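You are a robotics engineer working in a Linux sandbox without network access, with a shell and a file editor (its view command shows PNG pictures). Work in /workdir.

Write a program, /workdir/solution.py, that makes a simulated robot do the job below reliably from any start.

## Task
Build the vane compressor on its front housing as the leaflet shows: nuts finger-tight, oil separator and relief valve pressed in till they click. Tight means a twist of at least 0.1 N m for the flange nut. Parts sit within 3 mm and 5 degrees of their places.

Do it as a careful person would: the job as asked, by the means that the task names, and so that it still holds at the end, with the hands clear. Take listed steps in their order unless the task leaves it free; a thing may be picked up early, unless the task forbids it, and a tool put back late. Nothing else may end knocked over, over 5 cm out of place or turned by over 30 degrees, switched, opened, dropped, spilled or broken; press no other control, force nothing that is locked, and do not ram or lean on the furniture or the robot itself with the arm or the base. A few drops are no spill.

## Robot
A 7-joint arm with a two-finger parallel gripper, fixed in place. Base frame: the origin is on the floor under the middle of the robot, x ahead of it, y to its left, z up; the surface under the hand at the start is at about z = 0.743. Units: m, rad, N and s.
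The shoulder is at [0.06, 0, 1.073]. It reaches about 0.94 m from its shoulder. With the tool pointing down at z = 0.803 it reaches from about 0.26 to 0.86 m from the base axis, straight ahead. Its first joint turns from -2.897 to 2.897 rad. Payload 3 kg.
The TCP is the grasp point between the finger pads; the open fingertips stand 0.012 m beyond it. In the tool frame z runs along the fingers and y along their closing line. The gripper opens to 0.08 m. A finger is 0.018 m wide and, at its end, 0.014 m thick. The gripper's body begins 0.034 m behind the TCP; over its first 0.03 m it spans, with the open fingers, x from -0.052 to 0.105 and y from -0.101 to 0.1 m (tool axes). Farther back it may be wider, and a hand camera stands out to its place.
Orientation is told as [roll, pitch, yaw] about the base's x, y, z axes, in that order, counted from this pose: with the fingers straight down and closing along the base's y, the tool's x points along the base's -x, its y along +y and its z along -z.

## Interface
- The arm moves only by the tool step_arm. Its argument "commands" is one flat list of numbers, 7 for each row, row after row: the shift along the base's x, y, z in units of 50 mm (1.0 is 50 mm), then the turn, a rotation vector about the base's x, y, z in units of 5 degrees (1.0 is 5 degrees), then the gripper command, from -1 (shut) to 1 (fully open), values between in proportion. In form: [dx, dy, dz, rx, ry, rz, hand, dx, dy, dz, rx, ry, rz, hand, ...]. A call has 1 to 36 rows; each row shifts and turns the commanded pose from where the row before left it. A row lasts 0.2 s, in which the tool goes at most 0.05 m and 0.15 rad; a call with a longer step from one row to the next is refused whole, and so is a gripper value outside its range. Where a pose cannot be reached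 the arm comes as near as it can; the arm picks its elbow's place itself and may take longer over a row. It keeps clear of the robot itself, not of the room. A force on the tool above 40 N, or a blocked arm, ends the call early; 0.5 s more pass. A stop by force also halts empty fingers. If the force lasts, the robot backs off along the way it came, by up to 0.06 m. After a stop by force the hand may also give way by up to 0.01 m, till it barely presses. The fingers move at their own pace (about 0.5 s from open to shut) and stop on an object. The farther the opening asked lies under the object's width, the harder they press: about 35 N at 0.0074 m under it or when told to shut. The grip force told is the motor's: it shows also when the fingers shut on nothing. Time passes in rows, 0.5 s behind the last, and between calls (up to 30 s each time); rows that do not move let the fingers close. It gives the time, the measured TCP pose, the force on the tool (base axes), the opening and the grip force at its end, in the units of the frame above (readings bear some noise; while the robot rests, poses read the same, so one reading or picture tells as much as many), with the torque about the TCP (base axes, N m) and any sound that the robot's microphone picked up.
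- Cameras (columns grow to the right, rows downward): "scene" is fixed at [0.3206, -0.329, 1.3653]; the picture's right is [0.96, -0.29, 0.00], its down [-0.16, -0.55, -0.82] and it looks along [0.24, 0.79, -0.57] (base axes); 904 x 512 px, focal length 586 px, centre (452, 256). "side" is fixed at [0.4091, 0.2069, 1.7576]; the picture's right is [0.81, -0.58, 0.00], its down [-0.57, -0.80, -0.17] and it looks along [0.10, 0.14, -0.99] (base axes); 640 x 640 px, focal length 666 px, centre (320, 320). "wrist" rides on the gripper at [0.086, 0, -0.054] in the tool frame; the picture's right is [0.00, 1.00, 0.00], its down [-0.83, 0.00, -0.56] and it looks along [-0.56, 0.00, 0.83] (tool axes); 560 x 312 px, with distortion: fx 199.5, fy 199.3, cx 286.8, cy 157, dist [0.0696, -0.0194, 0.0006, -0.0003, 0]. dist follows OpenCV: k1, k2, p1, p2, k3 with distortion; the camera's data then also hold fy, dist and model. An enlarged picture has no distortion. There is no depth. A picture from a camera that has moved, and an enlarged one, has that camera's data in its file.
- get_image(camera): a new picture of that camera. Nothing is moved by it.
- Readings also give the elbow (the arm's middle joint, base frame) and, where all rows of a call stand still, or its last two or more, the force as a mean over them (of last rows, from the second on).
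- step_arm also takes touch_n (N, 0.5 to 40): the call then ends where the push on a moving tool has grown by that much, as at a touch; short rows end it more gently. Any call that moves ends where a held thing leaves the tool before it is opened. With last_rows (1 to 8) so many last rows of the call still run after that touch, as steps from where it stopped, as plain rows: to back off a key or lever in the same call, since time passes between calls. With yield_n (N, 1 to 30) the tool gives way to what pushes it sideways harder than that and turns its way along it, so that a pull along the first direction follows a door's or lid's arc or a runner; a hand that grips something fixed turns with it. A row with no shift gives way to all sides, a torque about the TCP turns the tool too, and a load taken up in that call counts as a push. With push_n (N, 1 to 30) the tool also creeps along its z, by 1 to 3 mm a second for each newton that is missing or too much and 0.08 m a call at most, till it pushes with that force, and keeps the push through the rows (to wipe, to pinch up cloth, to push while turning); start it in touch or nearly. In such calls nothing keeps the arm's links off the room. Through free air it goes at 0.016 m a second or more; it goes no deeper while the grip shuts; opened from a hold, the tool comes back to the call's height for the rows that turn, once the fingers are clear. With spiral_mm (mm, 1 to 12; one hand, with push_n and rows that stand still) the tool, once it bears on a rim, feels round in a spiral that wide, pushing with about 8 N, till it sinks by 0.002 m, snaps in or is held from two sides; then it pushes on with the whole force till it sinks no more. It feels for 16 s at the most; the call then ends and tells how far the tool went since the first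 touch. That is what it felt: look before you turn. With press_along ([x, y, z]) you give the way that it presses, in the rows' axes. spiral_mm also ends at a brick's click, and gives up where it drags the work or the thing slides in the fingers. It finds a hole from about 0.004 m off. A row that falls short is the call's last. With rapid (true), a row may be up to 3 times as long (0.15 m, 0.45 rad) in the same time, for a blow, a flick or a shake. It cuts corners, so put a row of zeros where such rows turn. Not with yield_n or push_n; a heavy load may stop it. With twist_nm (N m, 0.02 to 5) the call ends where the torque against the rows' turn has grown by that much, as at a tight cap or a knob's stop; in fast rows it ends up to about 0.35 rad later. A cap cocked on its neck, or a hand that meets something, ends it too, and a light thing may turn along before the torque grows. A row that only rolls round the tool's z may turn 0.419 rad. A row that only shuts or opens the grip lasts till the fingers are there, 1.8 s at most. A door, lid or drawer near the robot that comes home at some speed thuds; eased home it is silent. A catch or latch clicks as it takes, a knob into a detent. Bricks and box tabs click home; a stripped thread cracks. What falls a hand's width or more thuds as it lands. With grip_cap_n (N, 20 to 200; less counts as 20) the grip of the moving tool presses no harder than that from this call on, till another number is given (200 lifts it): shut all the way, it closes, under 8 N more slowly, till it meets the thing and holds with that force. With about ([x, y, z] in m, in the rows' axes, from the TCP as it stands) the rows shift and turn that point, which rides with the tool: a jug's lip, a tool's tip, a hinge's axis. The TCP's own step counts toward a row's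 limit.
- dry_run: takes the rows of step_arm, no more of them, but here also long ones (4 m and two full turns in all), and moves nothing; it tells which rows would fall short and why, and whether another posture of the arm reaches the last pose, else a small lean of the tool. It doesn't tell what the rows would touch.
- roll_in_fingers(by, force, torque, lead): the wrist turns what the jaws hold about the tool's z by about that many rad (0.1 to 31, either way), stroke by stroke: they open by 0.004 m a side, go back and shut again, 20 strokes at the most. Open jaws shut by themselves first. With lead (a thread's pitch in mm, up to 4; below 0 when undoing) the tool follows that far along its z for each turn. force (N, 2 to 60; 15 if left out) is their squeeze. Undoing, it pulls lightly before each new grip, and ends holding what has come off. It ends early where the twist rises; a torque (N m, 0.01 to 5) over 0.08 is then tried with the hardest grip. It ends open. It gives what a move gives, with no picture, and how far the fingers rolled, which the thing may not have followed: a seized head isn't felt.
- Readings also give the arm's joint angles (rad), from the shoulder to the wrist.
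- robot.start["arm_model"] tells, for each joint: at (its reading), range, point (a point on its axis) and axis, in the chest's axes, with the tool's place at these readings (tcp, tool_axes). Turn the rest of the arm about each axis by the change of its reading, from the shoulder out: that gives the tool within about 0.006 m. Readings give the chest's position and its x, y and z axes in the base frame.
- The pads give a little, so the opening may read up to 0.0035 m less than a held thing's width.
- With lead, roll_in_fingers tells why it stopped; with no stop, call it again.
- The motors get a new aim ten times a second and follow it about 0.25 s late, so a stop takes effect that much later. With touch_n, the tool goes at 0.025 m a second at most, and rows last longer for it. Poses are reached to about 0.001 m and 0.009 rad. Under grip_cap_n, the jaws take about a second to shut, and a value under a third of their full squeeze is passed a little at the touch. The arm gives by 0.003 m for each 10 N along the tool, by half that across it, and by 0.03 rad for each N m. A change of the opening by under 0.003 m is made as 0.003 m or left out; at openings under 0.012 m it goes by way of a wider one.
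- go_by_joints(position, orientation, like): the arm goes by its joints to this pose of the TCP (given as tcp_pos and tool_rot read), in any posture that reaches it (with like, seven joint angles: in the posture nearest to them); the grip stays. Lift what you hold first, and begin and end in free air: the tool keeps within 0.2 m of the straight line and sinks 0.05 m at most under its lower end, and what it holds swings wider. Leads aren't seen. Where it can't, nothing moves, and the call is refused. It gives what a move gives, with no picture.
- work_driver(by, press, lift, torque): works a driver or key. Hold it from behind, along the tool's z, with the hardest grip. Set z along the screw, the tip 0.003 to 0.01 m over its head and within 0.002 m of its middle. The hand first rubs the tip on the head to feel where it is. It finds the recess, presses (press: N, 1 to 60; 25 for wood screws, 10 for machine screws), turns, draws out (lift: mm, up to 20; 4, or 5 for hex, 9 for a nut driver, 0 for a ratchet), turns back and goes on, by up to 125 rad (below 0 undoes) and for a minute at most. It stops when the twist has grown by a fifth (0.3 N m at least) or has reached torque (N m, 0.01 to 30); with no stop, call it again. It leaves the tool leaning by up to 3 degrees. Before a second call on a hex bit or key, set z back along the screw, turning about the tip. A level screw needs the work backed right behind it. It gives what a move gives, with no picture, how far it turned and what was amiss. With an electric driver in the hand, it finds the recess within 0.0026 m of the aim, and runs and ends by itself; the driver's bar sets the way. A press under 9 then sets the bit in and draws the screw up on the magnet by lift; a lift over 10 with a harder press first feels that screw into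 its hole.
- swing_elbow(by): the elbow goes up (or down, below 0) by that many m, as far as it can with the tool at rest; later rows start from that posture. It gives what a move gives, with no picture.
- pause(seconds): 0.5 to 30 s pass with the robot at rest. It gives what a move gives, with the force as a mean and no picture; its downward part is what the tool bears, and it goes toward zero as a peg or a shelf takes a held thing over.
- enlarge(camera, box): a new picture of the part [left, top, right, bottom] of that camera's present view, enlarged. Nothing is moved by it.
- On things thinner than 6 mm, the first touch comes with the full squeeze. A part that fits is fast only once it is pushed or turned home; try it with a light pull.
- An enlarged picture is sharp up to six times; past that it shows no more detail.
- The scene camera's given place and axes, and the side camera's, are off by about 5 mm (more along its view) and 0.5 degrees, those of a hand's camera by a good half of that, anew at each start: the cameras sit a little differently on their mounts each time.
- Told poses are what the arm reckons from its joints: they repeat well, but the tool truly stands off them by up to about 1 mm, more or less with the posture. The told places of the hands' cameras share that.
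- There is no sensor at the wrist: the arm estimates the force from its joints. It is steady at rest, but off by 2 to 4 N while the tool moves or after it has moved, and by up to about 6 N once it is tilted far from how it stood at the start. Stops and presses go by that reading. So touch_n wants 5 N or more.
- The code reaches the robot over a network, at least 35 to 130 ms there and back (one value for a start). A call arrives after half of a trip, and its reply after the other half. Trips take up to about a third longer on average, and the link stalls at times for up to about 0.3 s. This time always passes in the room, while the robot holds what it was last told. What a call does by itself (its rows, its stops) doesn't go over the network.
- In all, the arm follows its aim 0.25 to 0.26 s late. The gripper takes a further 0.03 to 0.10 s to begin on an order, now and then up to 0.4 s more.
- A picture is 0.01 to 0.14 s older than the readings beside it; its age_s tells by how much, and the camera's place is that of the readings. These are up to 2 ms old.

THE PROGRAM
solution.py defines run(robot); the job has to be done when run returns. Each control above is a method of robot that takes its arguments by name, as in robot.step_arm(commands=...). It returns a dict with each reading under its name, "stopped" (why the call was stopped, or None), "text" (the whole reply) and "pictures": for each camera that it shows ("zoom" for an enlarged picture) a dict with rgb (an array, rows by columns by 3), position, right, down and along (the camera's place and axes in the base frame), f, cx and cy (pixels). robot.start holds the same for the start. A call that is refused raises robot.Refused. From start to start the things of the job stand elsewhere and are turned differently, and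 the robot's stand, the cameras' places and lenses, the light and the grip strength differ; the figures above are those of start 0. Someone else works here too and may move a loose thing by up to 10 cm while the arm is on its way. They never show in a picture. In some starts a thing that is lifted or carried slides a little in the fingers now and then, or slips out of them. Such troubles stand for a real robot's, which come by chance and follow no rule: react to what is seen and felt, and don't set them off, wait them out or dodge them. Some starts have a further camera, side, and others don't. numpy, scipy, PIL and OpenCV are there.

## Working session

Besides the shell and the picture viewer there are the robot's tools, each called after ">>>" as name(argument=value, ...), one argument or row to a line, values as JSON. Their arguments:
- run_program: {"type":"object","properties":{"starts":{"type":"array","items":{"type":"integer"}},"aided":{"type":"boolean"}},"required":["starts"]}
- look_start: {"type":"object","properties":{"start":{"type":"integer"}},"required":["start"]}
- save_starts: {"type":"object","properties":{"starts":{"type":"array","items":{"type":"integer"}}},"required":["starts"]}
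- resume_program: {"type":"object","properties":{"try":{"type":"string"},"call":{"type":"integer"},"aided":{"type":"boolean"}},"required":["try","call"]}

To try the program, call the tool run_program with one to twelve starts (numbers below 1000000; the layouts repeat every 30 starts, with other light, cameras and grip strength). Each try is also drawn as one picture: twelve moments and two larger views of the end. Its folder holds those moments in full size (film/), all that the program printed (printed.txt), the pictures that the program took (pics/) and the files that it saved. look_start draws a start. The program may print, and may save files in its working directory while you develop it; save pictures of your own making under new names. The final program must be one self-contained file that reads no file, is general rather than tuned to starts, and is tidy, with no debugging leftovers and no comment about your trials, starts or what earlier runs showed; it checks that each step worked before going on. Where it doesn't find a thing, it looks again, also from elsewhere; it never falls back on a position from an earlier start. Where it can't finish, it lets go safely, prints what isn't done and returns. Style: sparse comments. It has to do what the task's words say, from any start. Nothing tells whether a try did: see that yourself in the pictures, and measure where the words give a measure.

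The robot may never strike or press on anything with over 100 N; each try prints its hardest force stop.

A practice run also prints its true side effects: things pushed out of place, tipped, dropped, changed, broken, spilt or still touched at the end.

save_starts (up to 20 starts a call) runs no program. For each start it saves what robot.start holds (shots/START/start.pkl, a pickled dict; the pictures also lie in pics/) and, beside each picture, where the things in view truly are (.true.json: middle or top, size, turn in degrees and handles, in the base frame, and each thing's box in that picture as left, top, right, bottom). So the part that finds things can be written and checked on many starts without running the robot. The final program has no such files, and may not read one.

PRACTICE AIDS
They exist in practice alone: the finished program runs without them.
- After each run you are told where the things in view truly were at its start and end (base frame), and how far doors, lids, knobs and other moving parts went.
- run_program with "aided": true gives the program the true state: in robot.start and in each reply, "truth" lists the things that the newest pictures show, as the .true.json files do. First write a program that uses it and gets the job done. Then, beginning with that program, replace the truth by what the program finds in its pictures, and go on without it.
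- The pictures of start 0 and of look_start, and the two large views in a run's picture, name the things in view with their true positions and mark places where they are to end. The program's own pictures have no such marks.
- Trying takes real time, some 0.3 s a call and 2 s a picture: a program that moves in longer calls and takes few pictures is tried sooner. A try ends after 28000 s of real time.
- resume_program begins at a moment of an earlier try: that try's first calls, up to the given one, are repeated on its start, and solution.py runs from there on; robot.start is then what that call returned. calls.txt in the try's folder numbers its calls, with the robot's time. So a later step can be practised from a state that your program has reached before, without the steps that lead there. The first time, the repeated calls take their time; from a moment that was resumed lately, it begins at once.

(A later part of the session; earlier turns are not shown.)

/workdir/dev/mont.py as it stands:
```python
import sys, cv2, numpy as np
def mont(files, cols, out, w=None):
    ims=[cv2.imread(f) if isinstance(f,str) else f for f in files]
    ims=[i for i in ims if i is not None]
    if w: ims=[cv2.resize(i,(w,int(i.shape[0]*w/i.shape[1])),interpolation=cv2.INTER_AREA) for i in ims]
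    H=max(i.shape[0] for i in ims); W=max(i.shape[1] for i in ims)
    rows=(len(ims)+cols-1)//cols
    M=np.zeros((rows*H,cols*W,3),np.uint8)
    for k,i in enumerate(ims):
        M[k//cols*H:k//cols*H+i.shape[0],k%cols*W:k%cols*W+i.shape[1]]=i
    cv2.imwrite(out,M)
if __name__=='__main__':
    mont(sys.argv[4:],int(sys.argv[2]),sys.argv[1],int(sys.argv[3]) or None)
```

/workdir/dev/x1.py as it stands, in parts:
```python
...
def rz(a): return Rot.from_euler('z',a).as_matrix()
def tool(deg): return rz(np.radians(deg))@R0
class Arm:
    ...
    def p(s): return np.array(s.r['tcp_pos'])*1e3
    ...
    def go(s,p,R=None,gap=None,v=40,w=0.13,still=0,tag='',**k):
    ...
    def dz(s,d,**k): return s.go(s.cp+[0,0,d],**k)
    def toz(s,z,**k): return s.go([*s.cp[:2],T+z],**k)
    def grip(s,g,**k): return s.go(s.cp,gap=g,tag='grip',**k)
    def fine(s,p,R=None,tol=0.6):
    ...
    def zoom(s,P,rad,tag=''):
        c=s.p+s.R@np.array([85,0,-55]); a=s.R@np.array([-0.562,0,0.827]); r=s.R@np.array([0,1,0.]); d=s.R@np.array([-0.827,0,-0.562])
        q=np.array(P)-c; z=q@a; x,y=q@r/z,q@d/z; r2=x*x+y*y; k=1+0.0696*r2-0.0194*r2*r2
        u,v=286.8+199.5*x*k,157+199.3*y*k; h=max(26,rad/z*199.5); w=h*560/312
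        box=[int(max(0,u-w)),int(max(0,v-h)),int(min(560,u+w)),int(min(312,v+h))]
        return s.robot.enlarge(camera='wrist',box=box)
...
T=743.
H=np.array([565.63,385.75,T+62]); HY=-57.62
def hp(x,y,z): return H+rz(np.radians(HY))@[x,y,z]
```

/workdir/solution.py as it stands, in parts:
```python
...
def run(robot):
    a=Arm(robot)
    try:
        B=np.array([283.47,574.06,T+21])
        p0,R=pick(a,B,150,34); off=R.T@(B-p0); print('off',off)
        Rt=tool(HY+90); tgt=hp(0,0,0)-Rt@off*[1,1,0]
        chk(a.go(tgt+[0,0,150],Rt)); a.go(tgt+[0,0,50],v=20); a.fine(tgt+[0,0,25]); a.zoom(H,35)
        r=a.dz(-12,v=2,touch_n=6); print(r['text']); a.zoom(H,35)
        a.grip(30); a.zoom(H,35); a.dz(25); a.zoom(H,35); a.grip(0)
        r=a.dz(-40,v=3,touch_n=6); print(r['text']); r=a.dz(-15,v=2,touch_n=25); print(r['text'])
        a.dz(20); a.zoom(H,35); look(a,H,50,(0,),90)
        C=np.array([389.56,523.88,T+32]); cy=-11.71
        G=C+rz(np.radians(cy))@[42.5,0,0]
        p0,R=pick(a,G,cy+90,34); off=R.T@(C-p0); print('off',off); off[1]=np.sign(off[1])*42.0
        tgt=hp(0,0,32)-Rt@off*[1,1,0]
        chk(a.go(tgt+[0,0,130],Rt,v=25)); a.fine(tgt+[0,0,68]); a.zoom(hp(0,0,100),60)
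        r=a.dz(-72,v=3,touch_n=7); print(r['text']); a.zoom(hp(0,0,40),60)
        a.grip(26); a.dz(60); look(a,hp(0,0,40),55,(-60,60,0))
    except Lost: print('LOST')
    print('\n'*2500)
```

```bash
cd /workdir && sed -i 's/B=np.array(\[283.47,574.06,T+21\])/B=np.array([472,645,T+21])/; s/p0,R=pick(a,B,150,34)/p0,R=pick(a,B,54,34)/' solution.py
```

```text
(no output)
```

>>> resume_program(
  try="010_start0",
  call=8,
  aided=true,
)

```text
start 0: the program ran to its end; ended at 76 s after 48 calls; force stops 0; side effects: none; picture: runs/011_start0/film.png
truly, at the start (base frame, m): needle bearing middle [0.472, 0.645, 0.751], turned -123.0 degrees; needle bearing middle [0.283, 0.574, 0.751], turned 128.0 degrees; oval cylinder middle [0.39, 0.524, 0.763], turned -12.0 degrees; slotted rotor middle [0.495, 0.078, 0.795], turned 137.0 degrees; vane middle [0.633, 0.214, 0.768], turned 34.0 degrees; vane middle [0.648, 0.192, 0.768], turned 34.0 degrees; vane middle [0.663, 0.171, 0.768], turned 34.0 degrees; vane middle [0.678, 0.15, 0.768], turned 34.0 degrees; vane middle [0.692, 0.128, 0.768], turned 34.0 degrees; valve sleeve middle [0.668, 0.41, 0.763], turned -136.0 degrees; valve sleeve middle [0.513, 0.473, 0.763], turned -20.0 degrees; end plate middle [0.543, 0.584, 0.756], turned 30.0 degrees; flange nut middle [0.464, 0.441, 0.752], turned -71.0 degrees; flange nut middle [0.459, 0.258, 0.752], turned -54.0 degrees; flange nut middle [0.415, 0.365, 0.752], turned -56.0 degrees; flange nut middle [0.563, 0.258, 0.752], turned 143.0 degrees
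truly, at the end (base frame, m):
```

```bash
cd /workdir && d=$(ls -d runs/* | tail -1); grep -v '^$' $d/printed.txt | grep -v -E '^(joint|elbow|chest|t:|tcp_pos|tool_rot|ft_force|moment|finger_gap|grasp_force)'; python3 dev/mont.py /tmp/m.png 3 0 $d/pics/*zoom.png
```

```text
#2  t=15.1 z=220.1 err [-0.2  0.6  0.1] [0. 0. 0.] F [1.0, -0.1, -1.6] [0.35, -0.09, 0.04] gap 0.0 26.5 
#3  t=18.4 z=220.2 err [-0.1  0.8  0.2] [-0.006  0.004 -0.005] F [0.8, 0.3, -3.8] [-0.2, 0.03, 0.28] gap 0.0341 0.1 
#4  t=20.1 z=51.0 err [0.4 0.7 0. ] [-0.004  0.003 -0.001] F [1.4, 1.6, -1.4] [-0.11, -0.17, -0.05] gap 0.0341 0.1 
#5  t=21.0 z=22.7 err [0.5 1.2 1.7] [-0.002  0.002 -0.001] F [2.3, -0.4, -0.4] [0.17, -0.05, -0.15] gap 0.0341 0.1 
#6 fine t=21.8 z=19.4 err [-0.5  0.1 -1.6] [-0.004  0.003 -0.001] F [1.3, -0.8, -1.8] [0.11, -0.1, -0.13] gap 0.0341 0.1 
#7 fine t=22.6 z=20.7 err [-0.5  0.4 -0.3] [-0.004  0.003 -0.001] F [0.6, -0.5, -1.5] [0.05, -0.17, -0.17] gap 0.0341 0.0 
#8 grip t=23.7 z=20.7 err [-0.5 -0.7 -0.3] [-0.006  0.004 -0.001] F [0.5, 0.4, -2.0] [-0.02, -0.23, -0.09] gap 0.0229 34.8 
#9  t=25.1 z=46.0 err [-0.3 -0.3  0. ] [-0.004  0.003 -0.001] F [-0.5, 0.0, -4.9] [-0.07, -0.07, -0.22] gap 0.0229 34.9 
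#10  t=27.4 z=229.3 err [-0.3 -0.4 -0.7] [-0.006  0.004 -0.001] F [0.9, -0.5, -3.2] [0.09, -0.1, 0.0] gap 0.0229 34.9 
off [-0.85807227  0.00821238 -0.30601395]
#11  t=29.4 z=211.7 err [ 0.3  0.  -0.3] [-0.002 -0.004 -0.   ] F [0.9, 0.6, -2.3] [0.12, 0.08, -0.16] gap 0.0229 34.8 
#12  t=31.0 z=111.8 err [ 0.7 -0.3 -0.2] [-0.002 -0.004 -0.   ] F [0.3, 1.1, -1.6] [0.09, -0.15, -0.09] gap 0.0229 35.1 
#13  t=31.9 z=86.8 err [ 1.  -0.3 -0.2] [-0.002 -0.004 -0.   ] F [0.7, -0.1, -1.9] [-0.06, -0.18, 0.06] gap 0.0229 35.0 
#14 fine t=32.7 z=86.3 err [-0.4  0.  -0.7] [-0.002 -0.004 -0.   ] F [0.1, 0.4, -2.2] [-0.03, -0.33, 0.05] gap 0.0229 35.4 
#16 {'touch_n': 6} t=34.7 z=79.7 err [0.1 0.3 4.7] [-0.002 -0.004 -0.   ] F [0.8, -0.4, -3.5] [0.18, -0.32, 0.03] gap 0.0229 35.4 {'stopped in row 6': "the force on the tool changed by as much as was asked; the commanded pose now lies on the row's line, as far along as the tool got"}
stopped in row 6: the force on the tool changed by as much as was asked; the commanded pose now lies on the row's line, as far along as the tool got
#18 grip t=35.9 z=80.8 err [-1.  -0.2  1.1] [0. 0. 0.] F [-0.1, -1.3, -2.3] [0.35, -0.31, -0.03] gap 0.0299 0.0 
#20  t=36.8 z=105.7 err [-1.2 -0.6  1. ] [0. 0. 0.] F [0.6, 0.8, -1.9] [0.07, -0.16, 0.11] gap 0.0299 0.0 
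#22 grip t=38.0 z=105.5 err [-0.5 -0.5  0.8] [0.003 0.007 0.002] F [0.3, 0.9, -2.6] [0.09, -0.1, 0.08] gap 0.0 26.7 
#23 {'touch_n': 6} t=40.4 z=86.5 err [-0.4 -0.2 21.8] [0.002 0.007 0.001] F [-0.5, 0.7, -0.9] [-0.27, -0.17, 0.07] gap 0.0 27.2 {'stopped in row 9': "the force on the tool changed by as much as was asked; the commanded pose now lies on the row's line, as far along as the tool got"}
stopped in row 9: the force on the tool changed by as much as was asked; the commanded pose now lies on the row's line, as far along as the tool got
#24 {'touch_n': 25} t=42.7 z=79.7 err [0.8 0.3 8.2] [ 0.004 -0.006 -0.001] F [-2.9, -2.4, 14.2] [-0.14, -0.14, 0.0] gap 0.0 26.9 
#25  t=43.5 z=91.0 err [ 0.3  0.  -0.5] [-0.002 -0.     0.001] F [1.9, -0.9, -0.5] [0.05, -0.06, -0.13] gap 0.0 27.4 
#27  t=44.7 z=151.3 err [-0.7 -0.6 -0.7] [-0.001  0.002  0.001] F [0.9, -0.3, -2.6] [-0.05, -0.06, -0.09] gap 0.0 27.0 
#29  t=45.8 z=219.9 err [-0.6 -0.1 -0.1] [-0.002  0.003  0.002] F [0.6, 0.0, -2.6] [-0.04, -0.23, -0.1] gap 0.0 26.9 
#30  t=47.9 z=219.2 err [-0.4 -0.5 -0.8] [-0.003 -0.004 -0.001] F [2.6, -0.2, -1.2] [0.2, -0.01, -0.05] gap 0.0341 0.2 
#31  t=49.4 z=61.1 err [-0.3  0.1 -0.9] [-0.001 -0.004 -0.005] F [-0.2, 0.1, -2.4] [0.06, -0.26, -0.04] gap 0.0341 0.1 
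#32  t=50.3 z=32.8 err [0.2 0.2 0.8] [ 0.001 -0.004 -0.005] F [2.8, 0.0, -2.5] [0.1, 0.0, 0.07] gap 0.0341 0.1 
#33 grip t=51.3 z=31.6 err [-0.6 -0.4 -0.4] [0.    0.    0.001] F [1.4, -0.5, -1.7] [0.2, -0.03, 0.02] gap 0.0169 34.5 
#34  t=52.7 z=56.8 err [-0.4 -0.5 -0.2] [ 0.001 -0.005  0.002] F [1.1, 0.8, -6.4] [-0.07, -0.45, -0.16] gap 0.0169 34.7 
#35  t=54.8 z=229.2 err [ 0.  -0.4 -0.8] [-0.    -0.002  0.001] F [1.4, -1.8, -8.1] [0.3, -0.23, -0.06] gap 0.0169 34.8 
off [-0.48813581 42.00813878 -0.4       ]
#36  t=57.6 z=224.1 err [ 0.6 -0.1  0.1] [-0.006 -0.004  0.007] F [-0.7, -0.5, -7.2] [0.0, -0.42, -0.03] gap 0.0169 34.9 
#37  t=58.6 z=161.5 err [ 0.7  0.4 -0.5] [ 0.003 -0.001 -0.003] F [-0.4, -0.1, -6.0] [0.03, -0.25, 0.01] gap 0.0169 35.2 
#38 fine t=59.4 z=162.5 err [0.1 0.2 0.5] [ 0.002 -0.003 -0.002] F [1.0, 1.6, -6.7] [-0.11, -0.33, -0.07] gap 0.0169 35.5 
#40 {'touch_n': 7} t=64.6 z=101.0 err [ 0.5  0.3 11. ] [ 0.001 -0.001  0.004] F [2.2, 0.5, -4.6] [0.03, -0.09, -0.15] gap 0.0169 35.5 {'stopped in row 22': "the force on the tool changed by as much as was asked; the commanded pose now lies on the row's line, as far along as the tool got"}
stopped in row 22: the force on the tool changed by as much as was asked; the commanded pose now lies on the row's line, as far along as the tool got
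#42 grip t=65.8 z=100.9 err [-0.5 -0.9 -0.1] [0. 0. 0.] F [1.4, -0.6, -1.2] [0.16, -0.06, -0.05] gap 0.026 0.1 
#43  t=66.8 z=160.3 err [-1.  -0.7 -0.7] [-0.001  0.001 -0.   ] F [1.9, -0.5, -2.7] [0.15, -0.04, 0.07] gap 0.026 0.0 
#44  t=69.4 z=162.0 err [-0.7 -1.2  0. ] [-0.    -0.004 -0.006] F [0.8, 0.5, -2.8] [-0.08, -0.06, -0.21] gap 0.026 0.1 
#46  t=73.5 z=162.0 err [-0.9 -0.8  0. ] [-0.004 -0.005 -0.003] F [0.3, -0.5, -0.7] [-0.01, -0.04, -0.02] gap 0.026 0.1 
#48  t=76.1 z=162.5 err [-1.  -0.6  0.5] [-0.003 -0.002 -0.008] F [0.5, 0.5, -1.8] [-0.02, -0.09, -0.03] gap 0.026 0.1 
```

View /tmp/m.png

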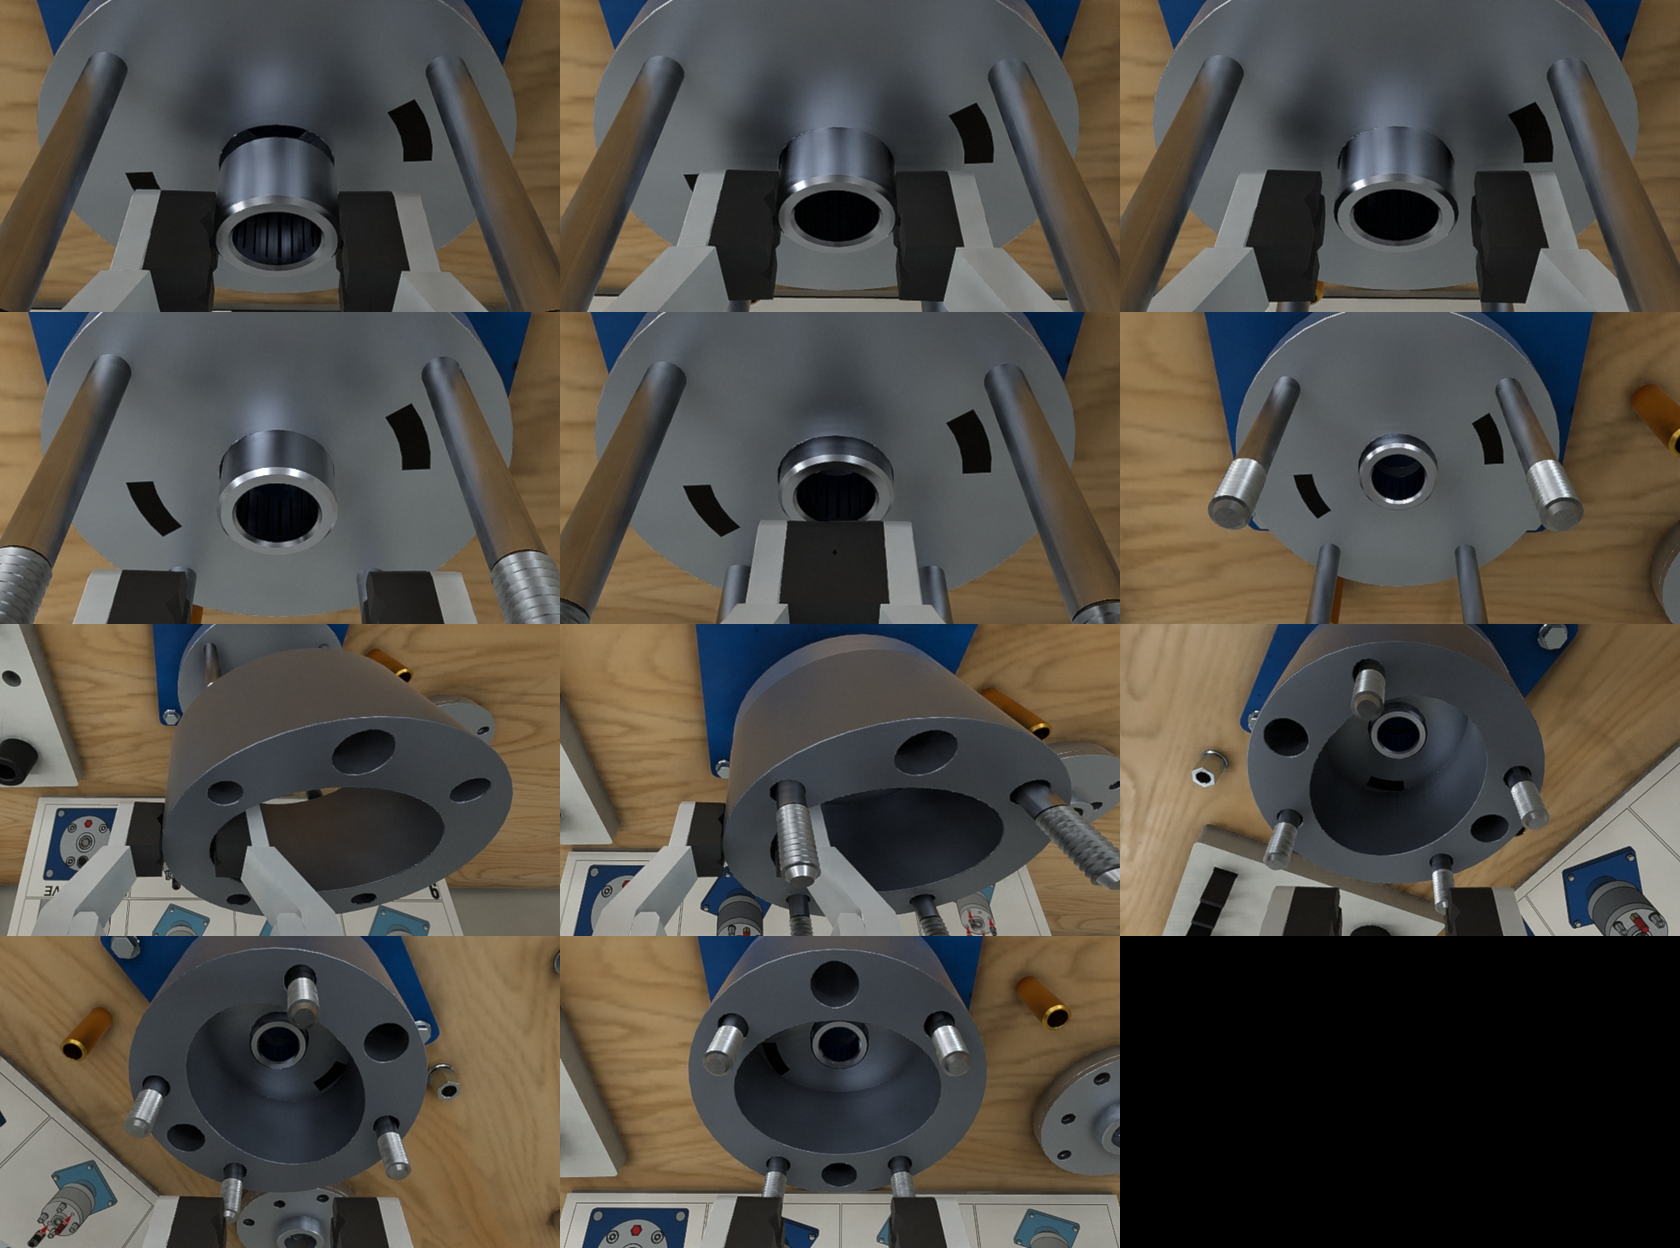

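```bash
cd /workdir && sed -n 28,36p runs/011_start0/calls.txt; cat dev/x1.py > dev/x2.py && cat >> dev/x2.py <<'EOF'
class Lost(Exception): pass
def chk(r):
    if r['stopped'] and 'left' in r['stopped']: raise Lost()
    return r
def pick(a,P,yaw,gap):
    P=np.array(P,float)
    a.toz(220); a.go([*P[:2],T+220],tool(yaw),gap=gap); a.go(P+[0,0,30]); a.fine(P,tol=.8); a.grip(0)
    p0,R0_=a.p,a.R
    chk(a.dz(25,v=8)); chk(a.toz(250,v=25))
    return p0,R0_
def look(a,P,rad,yaws=(0,),h=60):
    for dy in yaws:
        a.go(np.array(P)+[0,0,h],tool(HY+90+dy)); a.zoom(P,rad)
def push(a,f,n=10,**k):
    r=a.go(a.cp,still=n-1,push_n=f,**k); return r
def truth(a):
    r=a.robot.get_image(camera='wrist')
    for t in r['truth']:
        q=rz(-np.radians(HY))@(np.array(t['centre'])*1e3-H)
        if np.hypot(*q[:2])<60: print('  TRUTH',t['name'],q.round(1),round(t['yaw']-HY,1),t['tilt'],np.array(t['foot_top_z'])*1e3-H[2])
Rt=tool(HY+90)
EOF
cat dev/x2.py > solution.py && cat >> solution.py <<'EOF'
def run(robot):
    a=Arm(robot)
    try:
        a.go(hp(0,0,25)); a.dz(-15,v=3,touch_n=6); push(a,30,10); push(a,30,5); a.dz(30); a.zoom(H,35); truth(a)
        C=np.array([389.56,523.88,T+36]); cy=-11.71
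        G=C+rz(np.radians(cy))@[42.5,0,0]
        p0,R=pick(a,G,cy+90,34); off=R.T@(C-p0); print('off',off); off[1]=np.sign(off[1])*42.3
        tgt=hp(0,0,36)-Rt@off*[1,1,0]
        chk(a.go(tgt+[0,0,130],Rt,v=25)); a.fine(tgt+[0,0,68])
        r=a.dz(-72,v=5,touch_n=12); a.zoom(hp(0,0,40),60)
        a.grip(26); a.dz(60); look(a,hp(0,0,40),55); truth(a)
        P=np.array([494.52,78.28,T+99]); ry=136.54
        p0,R=pick(a,P,ry-144,36); off=R.T@(P-p0); print('off',off); off[1]=0
        tgt=hp(0,0,99-38)-Rt@off*[1,1,0]
        chk(a.go(tgt+[0,0,130],Rt,v=25)); a.go(tgt+[0,0,55],v=15); a.fine(tgt+[0,0,46]); a.zoom(hp(0,0,60),50)
        r=a.dz(-50,v=3,touch_n=8); a.zoom(hp(0,0,50),50)
        if a.p[2]>tgt[2]+3: push(a,12,15,spiral_mm=3); a.zoom(hp(0,0,50),50)
        a.grip(26); a.dz(40); look(a,hp(0,0,40),50,(-70,70,0),70); truth(a)
    except Lost: print('LOST')
    print('\n'*2500)
EOF
cat > dev/show.sh <<'EOF'
d=${1:-$(ls -d runs/* | tail -1)}; echo $d; grep -v '^$' $d/printed.txt | sed 's/the force on the tool changed by as much as was asked; the commanded pose now lies on the row.s line, as far along as the tool got/TOUCH/'; python3 dev/mont.py /tmp/m.png 3 0 $d/pics/*zoom.png
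EOF
```

```text
28 37.0 s enlarge
29 38.0 s step_arm
30 40.4 s step_arm
31 42.7 s step_arm
32 43.5 s step_arm
33 43.6 s enlarge
34 44.7 s step_arm
35 44.8 s enlarge
36 45.8 s step_arm
```

>>> resume_program(
  try="011_start0",
  call=32,
  aided=true,
)

```text
start 0: the program ran to its end; ended at 111 s after 52 calls; force stops 0; side effects: none; picture: runs/012_start0/film.png
truly, at the start (base frame, m): needle bearing middle [0.472, 0.645, 0.751], turned -123.0 degrees; needle bearing middle [0.283, 0.574, 0.751], turned 128.0 degrees; oval cylinder middle [0.39, 0.524, 0.763], turned -12.0 degrees; slotted rotor middle [0.495, 0.078, 0.795], turned 137.0 degrees; vane middle [0.633, 0.214, 0.768], turned 34.0 degrees; vane middle [0.648, 0.192, 0.768], turned 34.0 degrees; vane middle [0.663, 0.171, 0.768], turned 34.0 degrees; vane middle [0.678, 0.15, 0.768], turned 34.0 degrees; vane middle [0.692, 0.128, 0.768], turned 34.0 degrees; valve sleeve middle [0.668, 0.41, 0.763], turned -136.0 degrees; valve sleeve middle [0.513, 0.473, 0.763], turned -20.0 degrees; end plate middle [0.543, 0.584, 0.756], turned 30.0 degrees; flange nut middle [0.464, 0.441, 0.752], turned -71.0 degrees; flange nut middle [0.459, 0.258, 0.752], turned -54.0 degrees; flange nut middle [0.415, 0.365, 0.752], turned -56.0 degrees; flange nut middle [0.563, 0.258, 0.752], turned 143.0 degrees
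truly, at the end (base frame, m): needle bearing middle [0.482, 0.64, 0.751], turned 179.0 degrees; needle bearing middle [0.288, 0.573, 0.751], turned 124.0 degrees; oval cylinder middle [0.566, 0.385, 0.825], turned -58.0 degrees; slotted rotor middle [0.565, 0.387, 0.819], turned 177.0 degrees; vane middle [0.633, 0.214, 0.768], turned 34.0 degrees; vane middle [0.648, 0.192, 0.768], turned 34.0 degrees; vane middle [0.663, 0.171, 0.768], turned 34.0 degrees; vane middle [0.678, 0.15, 0.768], turned 34.0 degrees; vane middle [0.692, 0.128, 0.768], turned 34.0 degrees; valve sleeve middle [0.668, 0.41, 0.763], turned -136.0 degrees; valve sleeve middle [0.513, 0.473, 0.763], turned -20.0 degrees; end plate middle [0.543, 0.584, 0.756], turned 30.0 degrees; flange nut middle [0.464, 0.441, 0.752], turned -71.0 degrees; flange nut middle [0.459, 0.258, 0.752], turned -54.0 degrees; flange nut middle [0.415, 0.365, 0.752], turned -56.0 degrees; flange nut middle [0.563, 0.258, 0.752], turned 143.0 degrees
```

```bash
cd /workdir && sh dev/show.sh
```

```text
runs/012_start0
#2  t=43.9 z=87.1 err [0.4 0.  0.1] [0. 0. 0.] F [0.3, 0.4, -2.2] [-0.23, -0.1, 0.0] gap 0.0 27.0 
#3 {'touch_n': 6} t=45.8 z=74.5 err [ 0.9 -0.3  2.5] [0. 0. 0.] F [0.6, -0.4, -1.4] [-0.03, -0.07, 0.01] gap 0.0 27.9 {'stopped in row 5': "TOUCH"}
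#4 {'push_n': 30} t=48.4 z=74.5 err [0. 0. 0.] [0. 0. 0.] F [-11.2, -9.2, 30.2] [-0.27, 0.21, 0.02] gap 0.0 26.8 
#5 {'push_n': 30} t=50.0 z=74.5 err [0. 0. 0.] [0. 0. 0.] F [-11.1, -9.2, 30.2] [-0.27, 0.22, 0.02] gap 0.0 26.5 
#6  t=50.9 z=88.2 err [ -0.7   0.1 -16.3] [0. 0. 0.] F [1.2, -0.8, -2.0] [0.16, 0.01, -0.24] gap 0.0 27.3 
#9  t=52.4 z=203.5 err [ -0.5   0.2 -16.5] [0. 0. 0.] F [0.9, -1.0, -2.7] [0.11, -0.27, 0.03] gap 0.0 27.0 
#10  t=54.4 z=203.7 err [  0.2   0.  -16.3] [-0.004 -0.006  0.001] F [0.7, 0.1, -1.0] [0.04, -0.26, -0.09] gap 0.0341 0.0 
#11  t=56.0 z=50.2 err [ -0.3   0.2 -15.8] [-0.002 -0.005 -0.001] F [0.7, 0.6, -2.1] [-0.11, -0.09, -0.03] gap 0.0341 0.0 
#12  t=56.8 z=20.1 err [  0.1   0.3 -15.9] [-0.002 -0.005 -0.001] F [0.8, -0.2, -1.0] [-0.06, -0.07, -0.1] gap 0.0341 0.0 
#13 fine t=57.6 z=30.8 err [ 0.1  0.  -5.2] [-0.002 -0.005 -0.001] F [-0.7, 0.3, -3.0] [-0.08, -0.35, -0.11] gap 0.0341 0.1 
#14 fine t=58.5 z=34.7 err [ 0.2  0.  -1.3] [-0.002 -0.005 -0.001] F [-1.4, -0.3, -3.7] [-0.04, -0.34, -0.03] gap 0.0341 0.0 
#15 fine t=59.3 z=35.9 err [-1.   0.3 -0.1] [-0.002 -0.005 -0.001] F [-1.2, -0.3, -2.7] [-0.01, -0.38, -0.1] gap 0.0341 0.1 
#16 fine t=60.2 z=35.7 err [-0.1  0.  -0.3] [-0.002 -0.005 -0.001] F [-1.3, -0.6, -2.2] [-0.06, -0.41, -0.05] gap 0.0341 0.0 
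#17 grip t=61.2 z=35.5 err [-0.1 -0.1 -0.5] [-0.002 -0.004  0.001] F [-1.1, -0.9, -2.2] [-0.02, -0.31, -0.01] gap 0.0169 34.8 
#18  t=62.8 z=60.4 err [ 0.  -0.6 -0.6] [-0.    -0.002 -0.   ] F [-0.3, 0.9, -7.1] [-0.08, -0.4, -0.13] gap 0.0169 35.0 
#19  t=65.1 z=248.6 err [ 0.4  0.  -1.4] [-0.001 -0.002 -0.   ] F [2.5, 0.2, -6.3] [-0.02, 0.05, 0.03] gap 0.0169 34.6 
off [-0.0926499  42.434735   -0.66983675]
#20  t=67.7 z=226.8 err [ 0.5  0.2 -1.2] [-0.004 -0.003 -0.001] F [1.3, 1.4, -6.0] [-0.08, -0.1, -0.07] gap 0.0169 35.1 
#21  t=68.8 z=165.0 err [ 0.3  0.4 -1. ] [-0.002 -0.001  0.001] F [1.0, 0.8, -5.2] [-0.27, -0.11, -0.17] gap 0.0169 34.4 
#22 fine t=69.7 z=165.7 err [ 0.3  0.1 -0.3] [0.    0.    0.001] F [1.6, 0.6, -5.8] [-0.27, -0.02, -0.2] gap 0.0169 35.5 
#23 {'touch_n': 12} t=73.4 z=103.8 err [0.2 0.3 9.8] [ 0.004 -0.     0.001] F [0.6, 0.0, -3.8] [-0.1, 0.04, -0.14] gap 0.0169 35.1 {'stopped in row 15': "TOUCH"}
#25 grip t=74.5 z=104.0 err [ 0.  -0.1  0.2] [-0.001 -0.001 -0.   ] F [0.9, 0.3, -0.8] [-0.09, 0.18, -0.15] gap 0.0257 0.1 
#26  t=75.6 z=163.4 err [-0.2 -0.9 -0.4] [-0.001 -0.001 -0.   ] F [0.9, -0.3, -0.9] [-0.06, 0.0, -0.02] gap 0.0257 0.1 
#27  t=76.6 z=160.8 err [-0.1 -1.  -1.2] [-0.006  0.003 -0.001] F [1.5, -0.5, -3.2] [0.2, 0.09, 0.01] gap 0.0257 0.0 
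  TRUTH oval cylinder [ 0.8 -0.1 20. ] -0.4 0 [ 0. 40.]
#30  t=77.9 z=219.7 err [-0.8 -1.2 -0.3] [-0.004  0.003 -0.   ] F [0.5, 1.8, -2.9] [-0.12, -0.02, 0.02] gap 0.0257 0.1 
#31  t=80.3 z=219.5 err [-0.8 -0.4 -0.5] [-0.002 -0.002 -0.004] F [2.0, 0.5, -2.9] [-0.14, 0.06, -0.05] gap 0.0359 0.1 
#32  t=81.5 z=128.6 err [-0.2 -0.4 -0.4] [-0.003  0.002 -0.002] F [0.6, 2.1, -1.3] [-0.2, -0.14, -0.05] gap 0.0359 0.0 
#33  t=82.4 z=98.4 err [-0.1 -0.5 -0.6] [-0.003  0.002 -0.001] F [1.7, 0.5, -2.2] [0.05, 0.05, 0.01] gap 0.0359 0.1 
#34 grip t=83.4 z=98.3 err [-0.4 -0.5 -0.7] [-0.003  0.002 -0.002] F [1.6, 0.3, -2.1] [0.15, 0.01, 0.01] gap 0.0156 34.6 
#35  t=84.8 z=123.4 err [-0.2 -0.4 -0.6] [-0.003  0.002 -0.002] F [0.9, -1.1, -6.4] [0.06, -0.05, -0.22] gap 0.0156 34.2 
#36  t=86.7 z=250.0 err [-0.6 -0.9  0. ] [-0.003  0.002 -0.001] F [0.2, -0.4, -4.8] [-0.05, -0.03, -0.13] gap 0.0156 34.9 
off [-0.3517694   0.52899895 -0.70229509]
#37  t=89.9 z=251.5 err [-1.2 -0.3 -1.5] [-0.003  0.001 -0.   ] F [-0.3, 0.4, -5.2] [-0.11, -0.22, -0.17] gap 0.0156 35.1 
#38  t=91.5 z=176.4 err [-1.3 -0.6 -1.6] [-0.003  0.001 -0.001] F [2.1, 0.2, -4.3] [-0.04, 0.17, -0.05] gap 0.0156 35.0 
#39  t=92.4 z=168.9 err [-1.1 -0.7 -0.1] [-0.002 -0.001 -0.001] F [1.8, 1.3, -5.1] [-0.12, -0.01, -0.03] gap 0.0156 35.0 
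#40 fine t=93.2 z=168.4 err [ 0.1 -0.7 -0.6] [-0.003  0.001 -0.001] F [1.6, 0.9, -4.4] [-0.1, 0.01, -0.04] gap 0.0156 35.1 
#41 fine t=94.0 z=168.1 err [-0.   0.  -0.9] [-0.003  0.001 -0.001] F [1.6, 0.0, -4.4] [0.02, -0.02, -0.01] gap 0.0156 34.5 
#43 {'touch_n': 8} t=98.2 z=122.3 err [-0.3  0.7  3.3] [-0.002 -0.001 -0.001] F [0.0, -0.5, 1.0] [-0.08, 0.19, 0.09] gap 0.0156 35.5 
#45 grip t=99.6 z=122.5 err [-0.2  0.7  3.5] [-0.002 -0.001 -0.001] F [1.9, 0.4, -2.5] [-0.07, 0.21, 0.09] gap 0.0255 0.0 
#46  t=100.4 z=159.4 err [-0.6  0.4  0.4] [-0.002 -0.001 -0.001] F [1.0, -0.5, -1.8] [0.16, -0.1, 0.0] gap 0.0255 0.1 
#47  t=103.0 z=172.9 err [-0.8  0.5  0.9] [-0.002  0.001 -0.007] F [1.7, 0.0, -1.4] [0.12, 0.06, 0.01] gap 0.0255 0.1 
#49  t=107.6 z=172.4 err [-0.5  0.2  0.4] [-0.005 -0.008  0.002] F [0.4, -0.9, -1.2] [0.22, -0.34, 0.15] gap 0.0255 0.0 
#51  t=110.4 z=172.5 err [-0.7  0.2  0.5] [ 0.     0.    -0.001] F [1.8, -0.4, -1.9] [0.0, -0.06, -0.25] gap 0.0255 0.0 
  TRUTH oval cylinder [ 0.8 -0.1 20. ] -0.4 0 [ 0. 40.]
  TRUTH slotted rotor [-1.4  0.1 14. ] 234.6 0 [-38.  66.]
```

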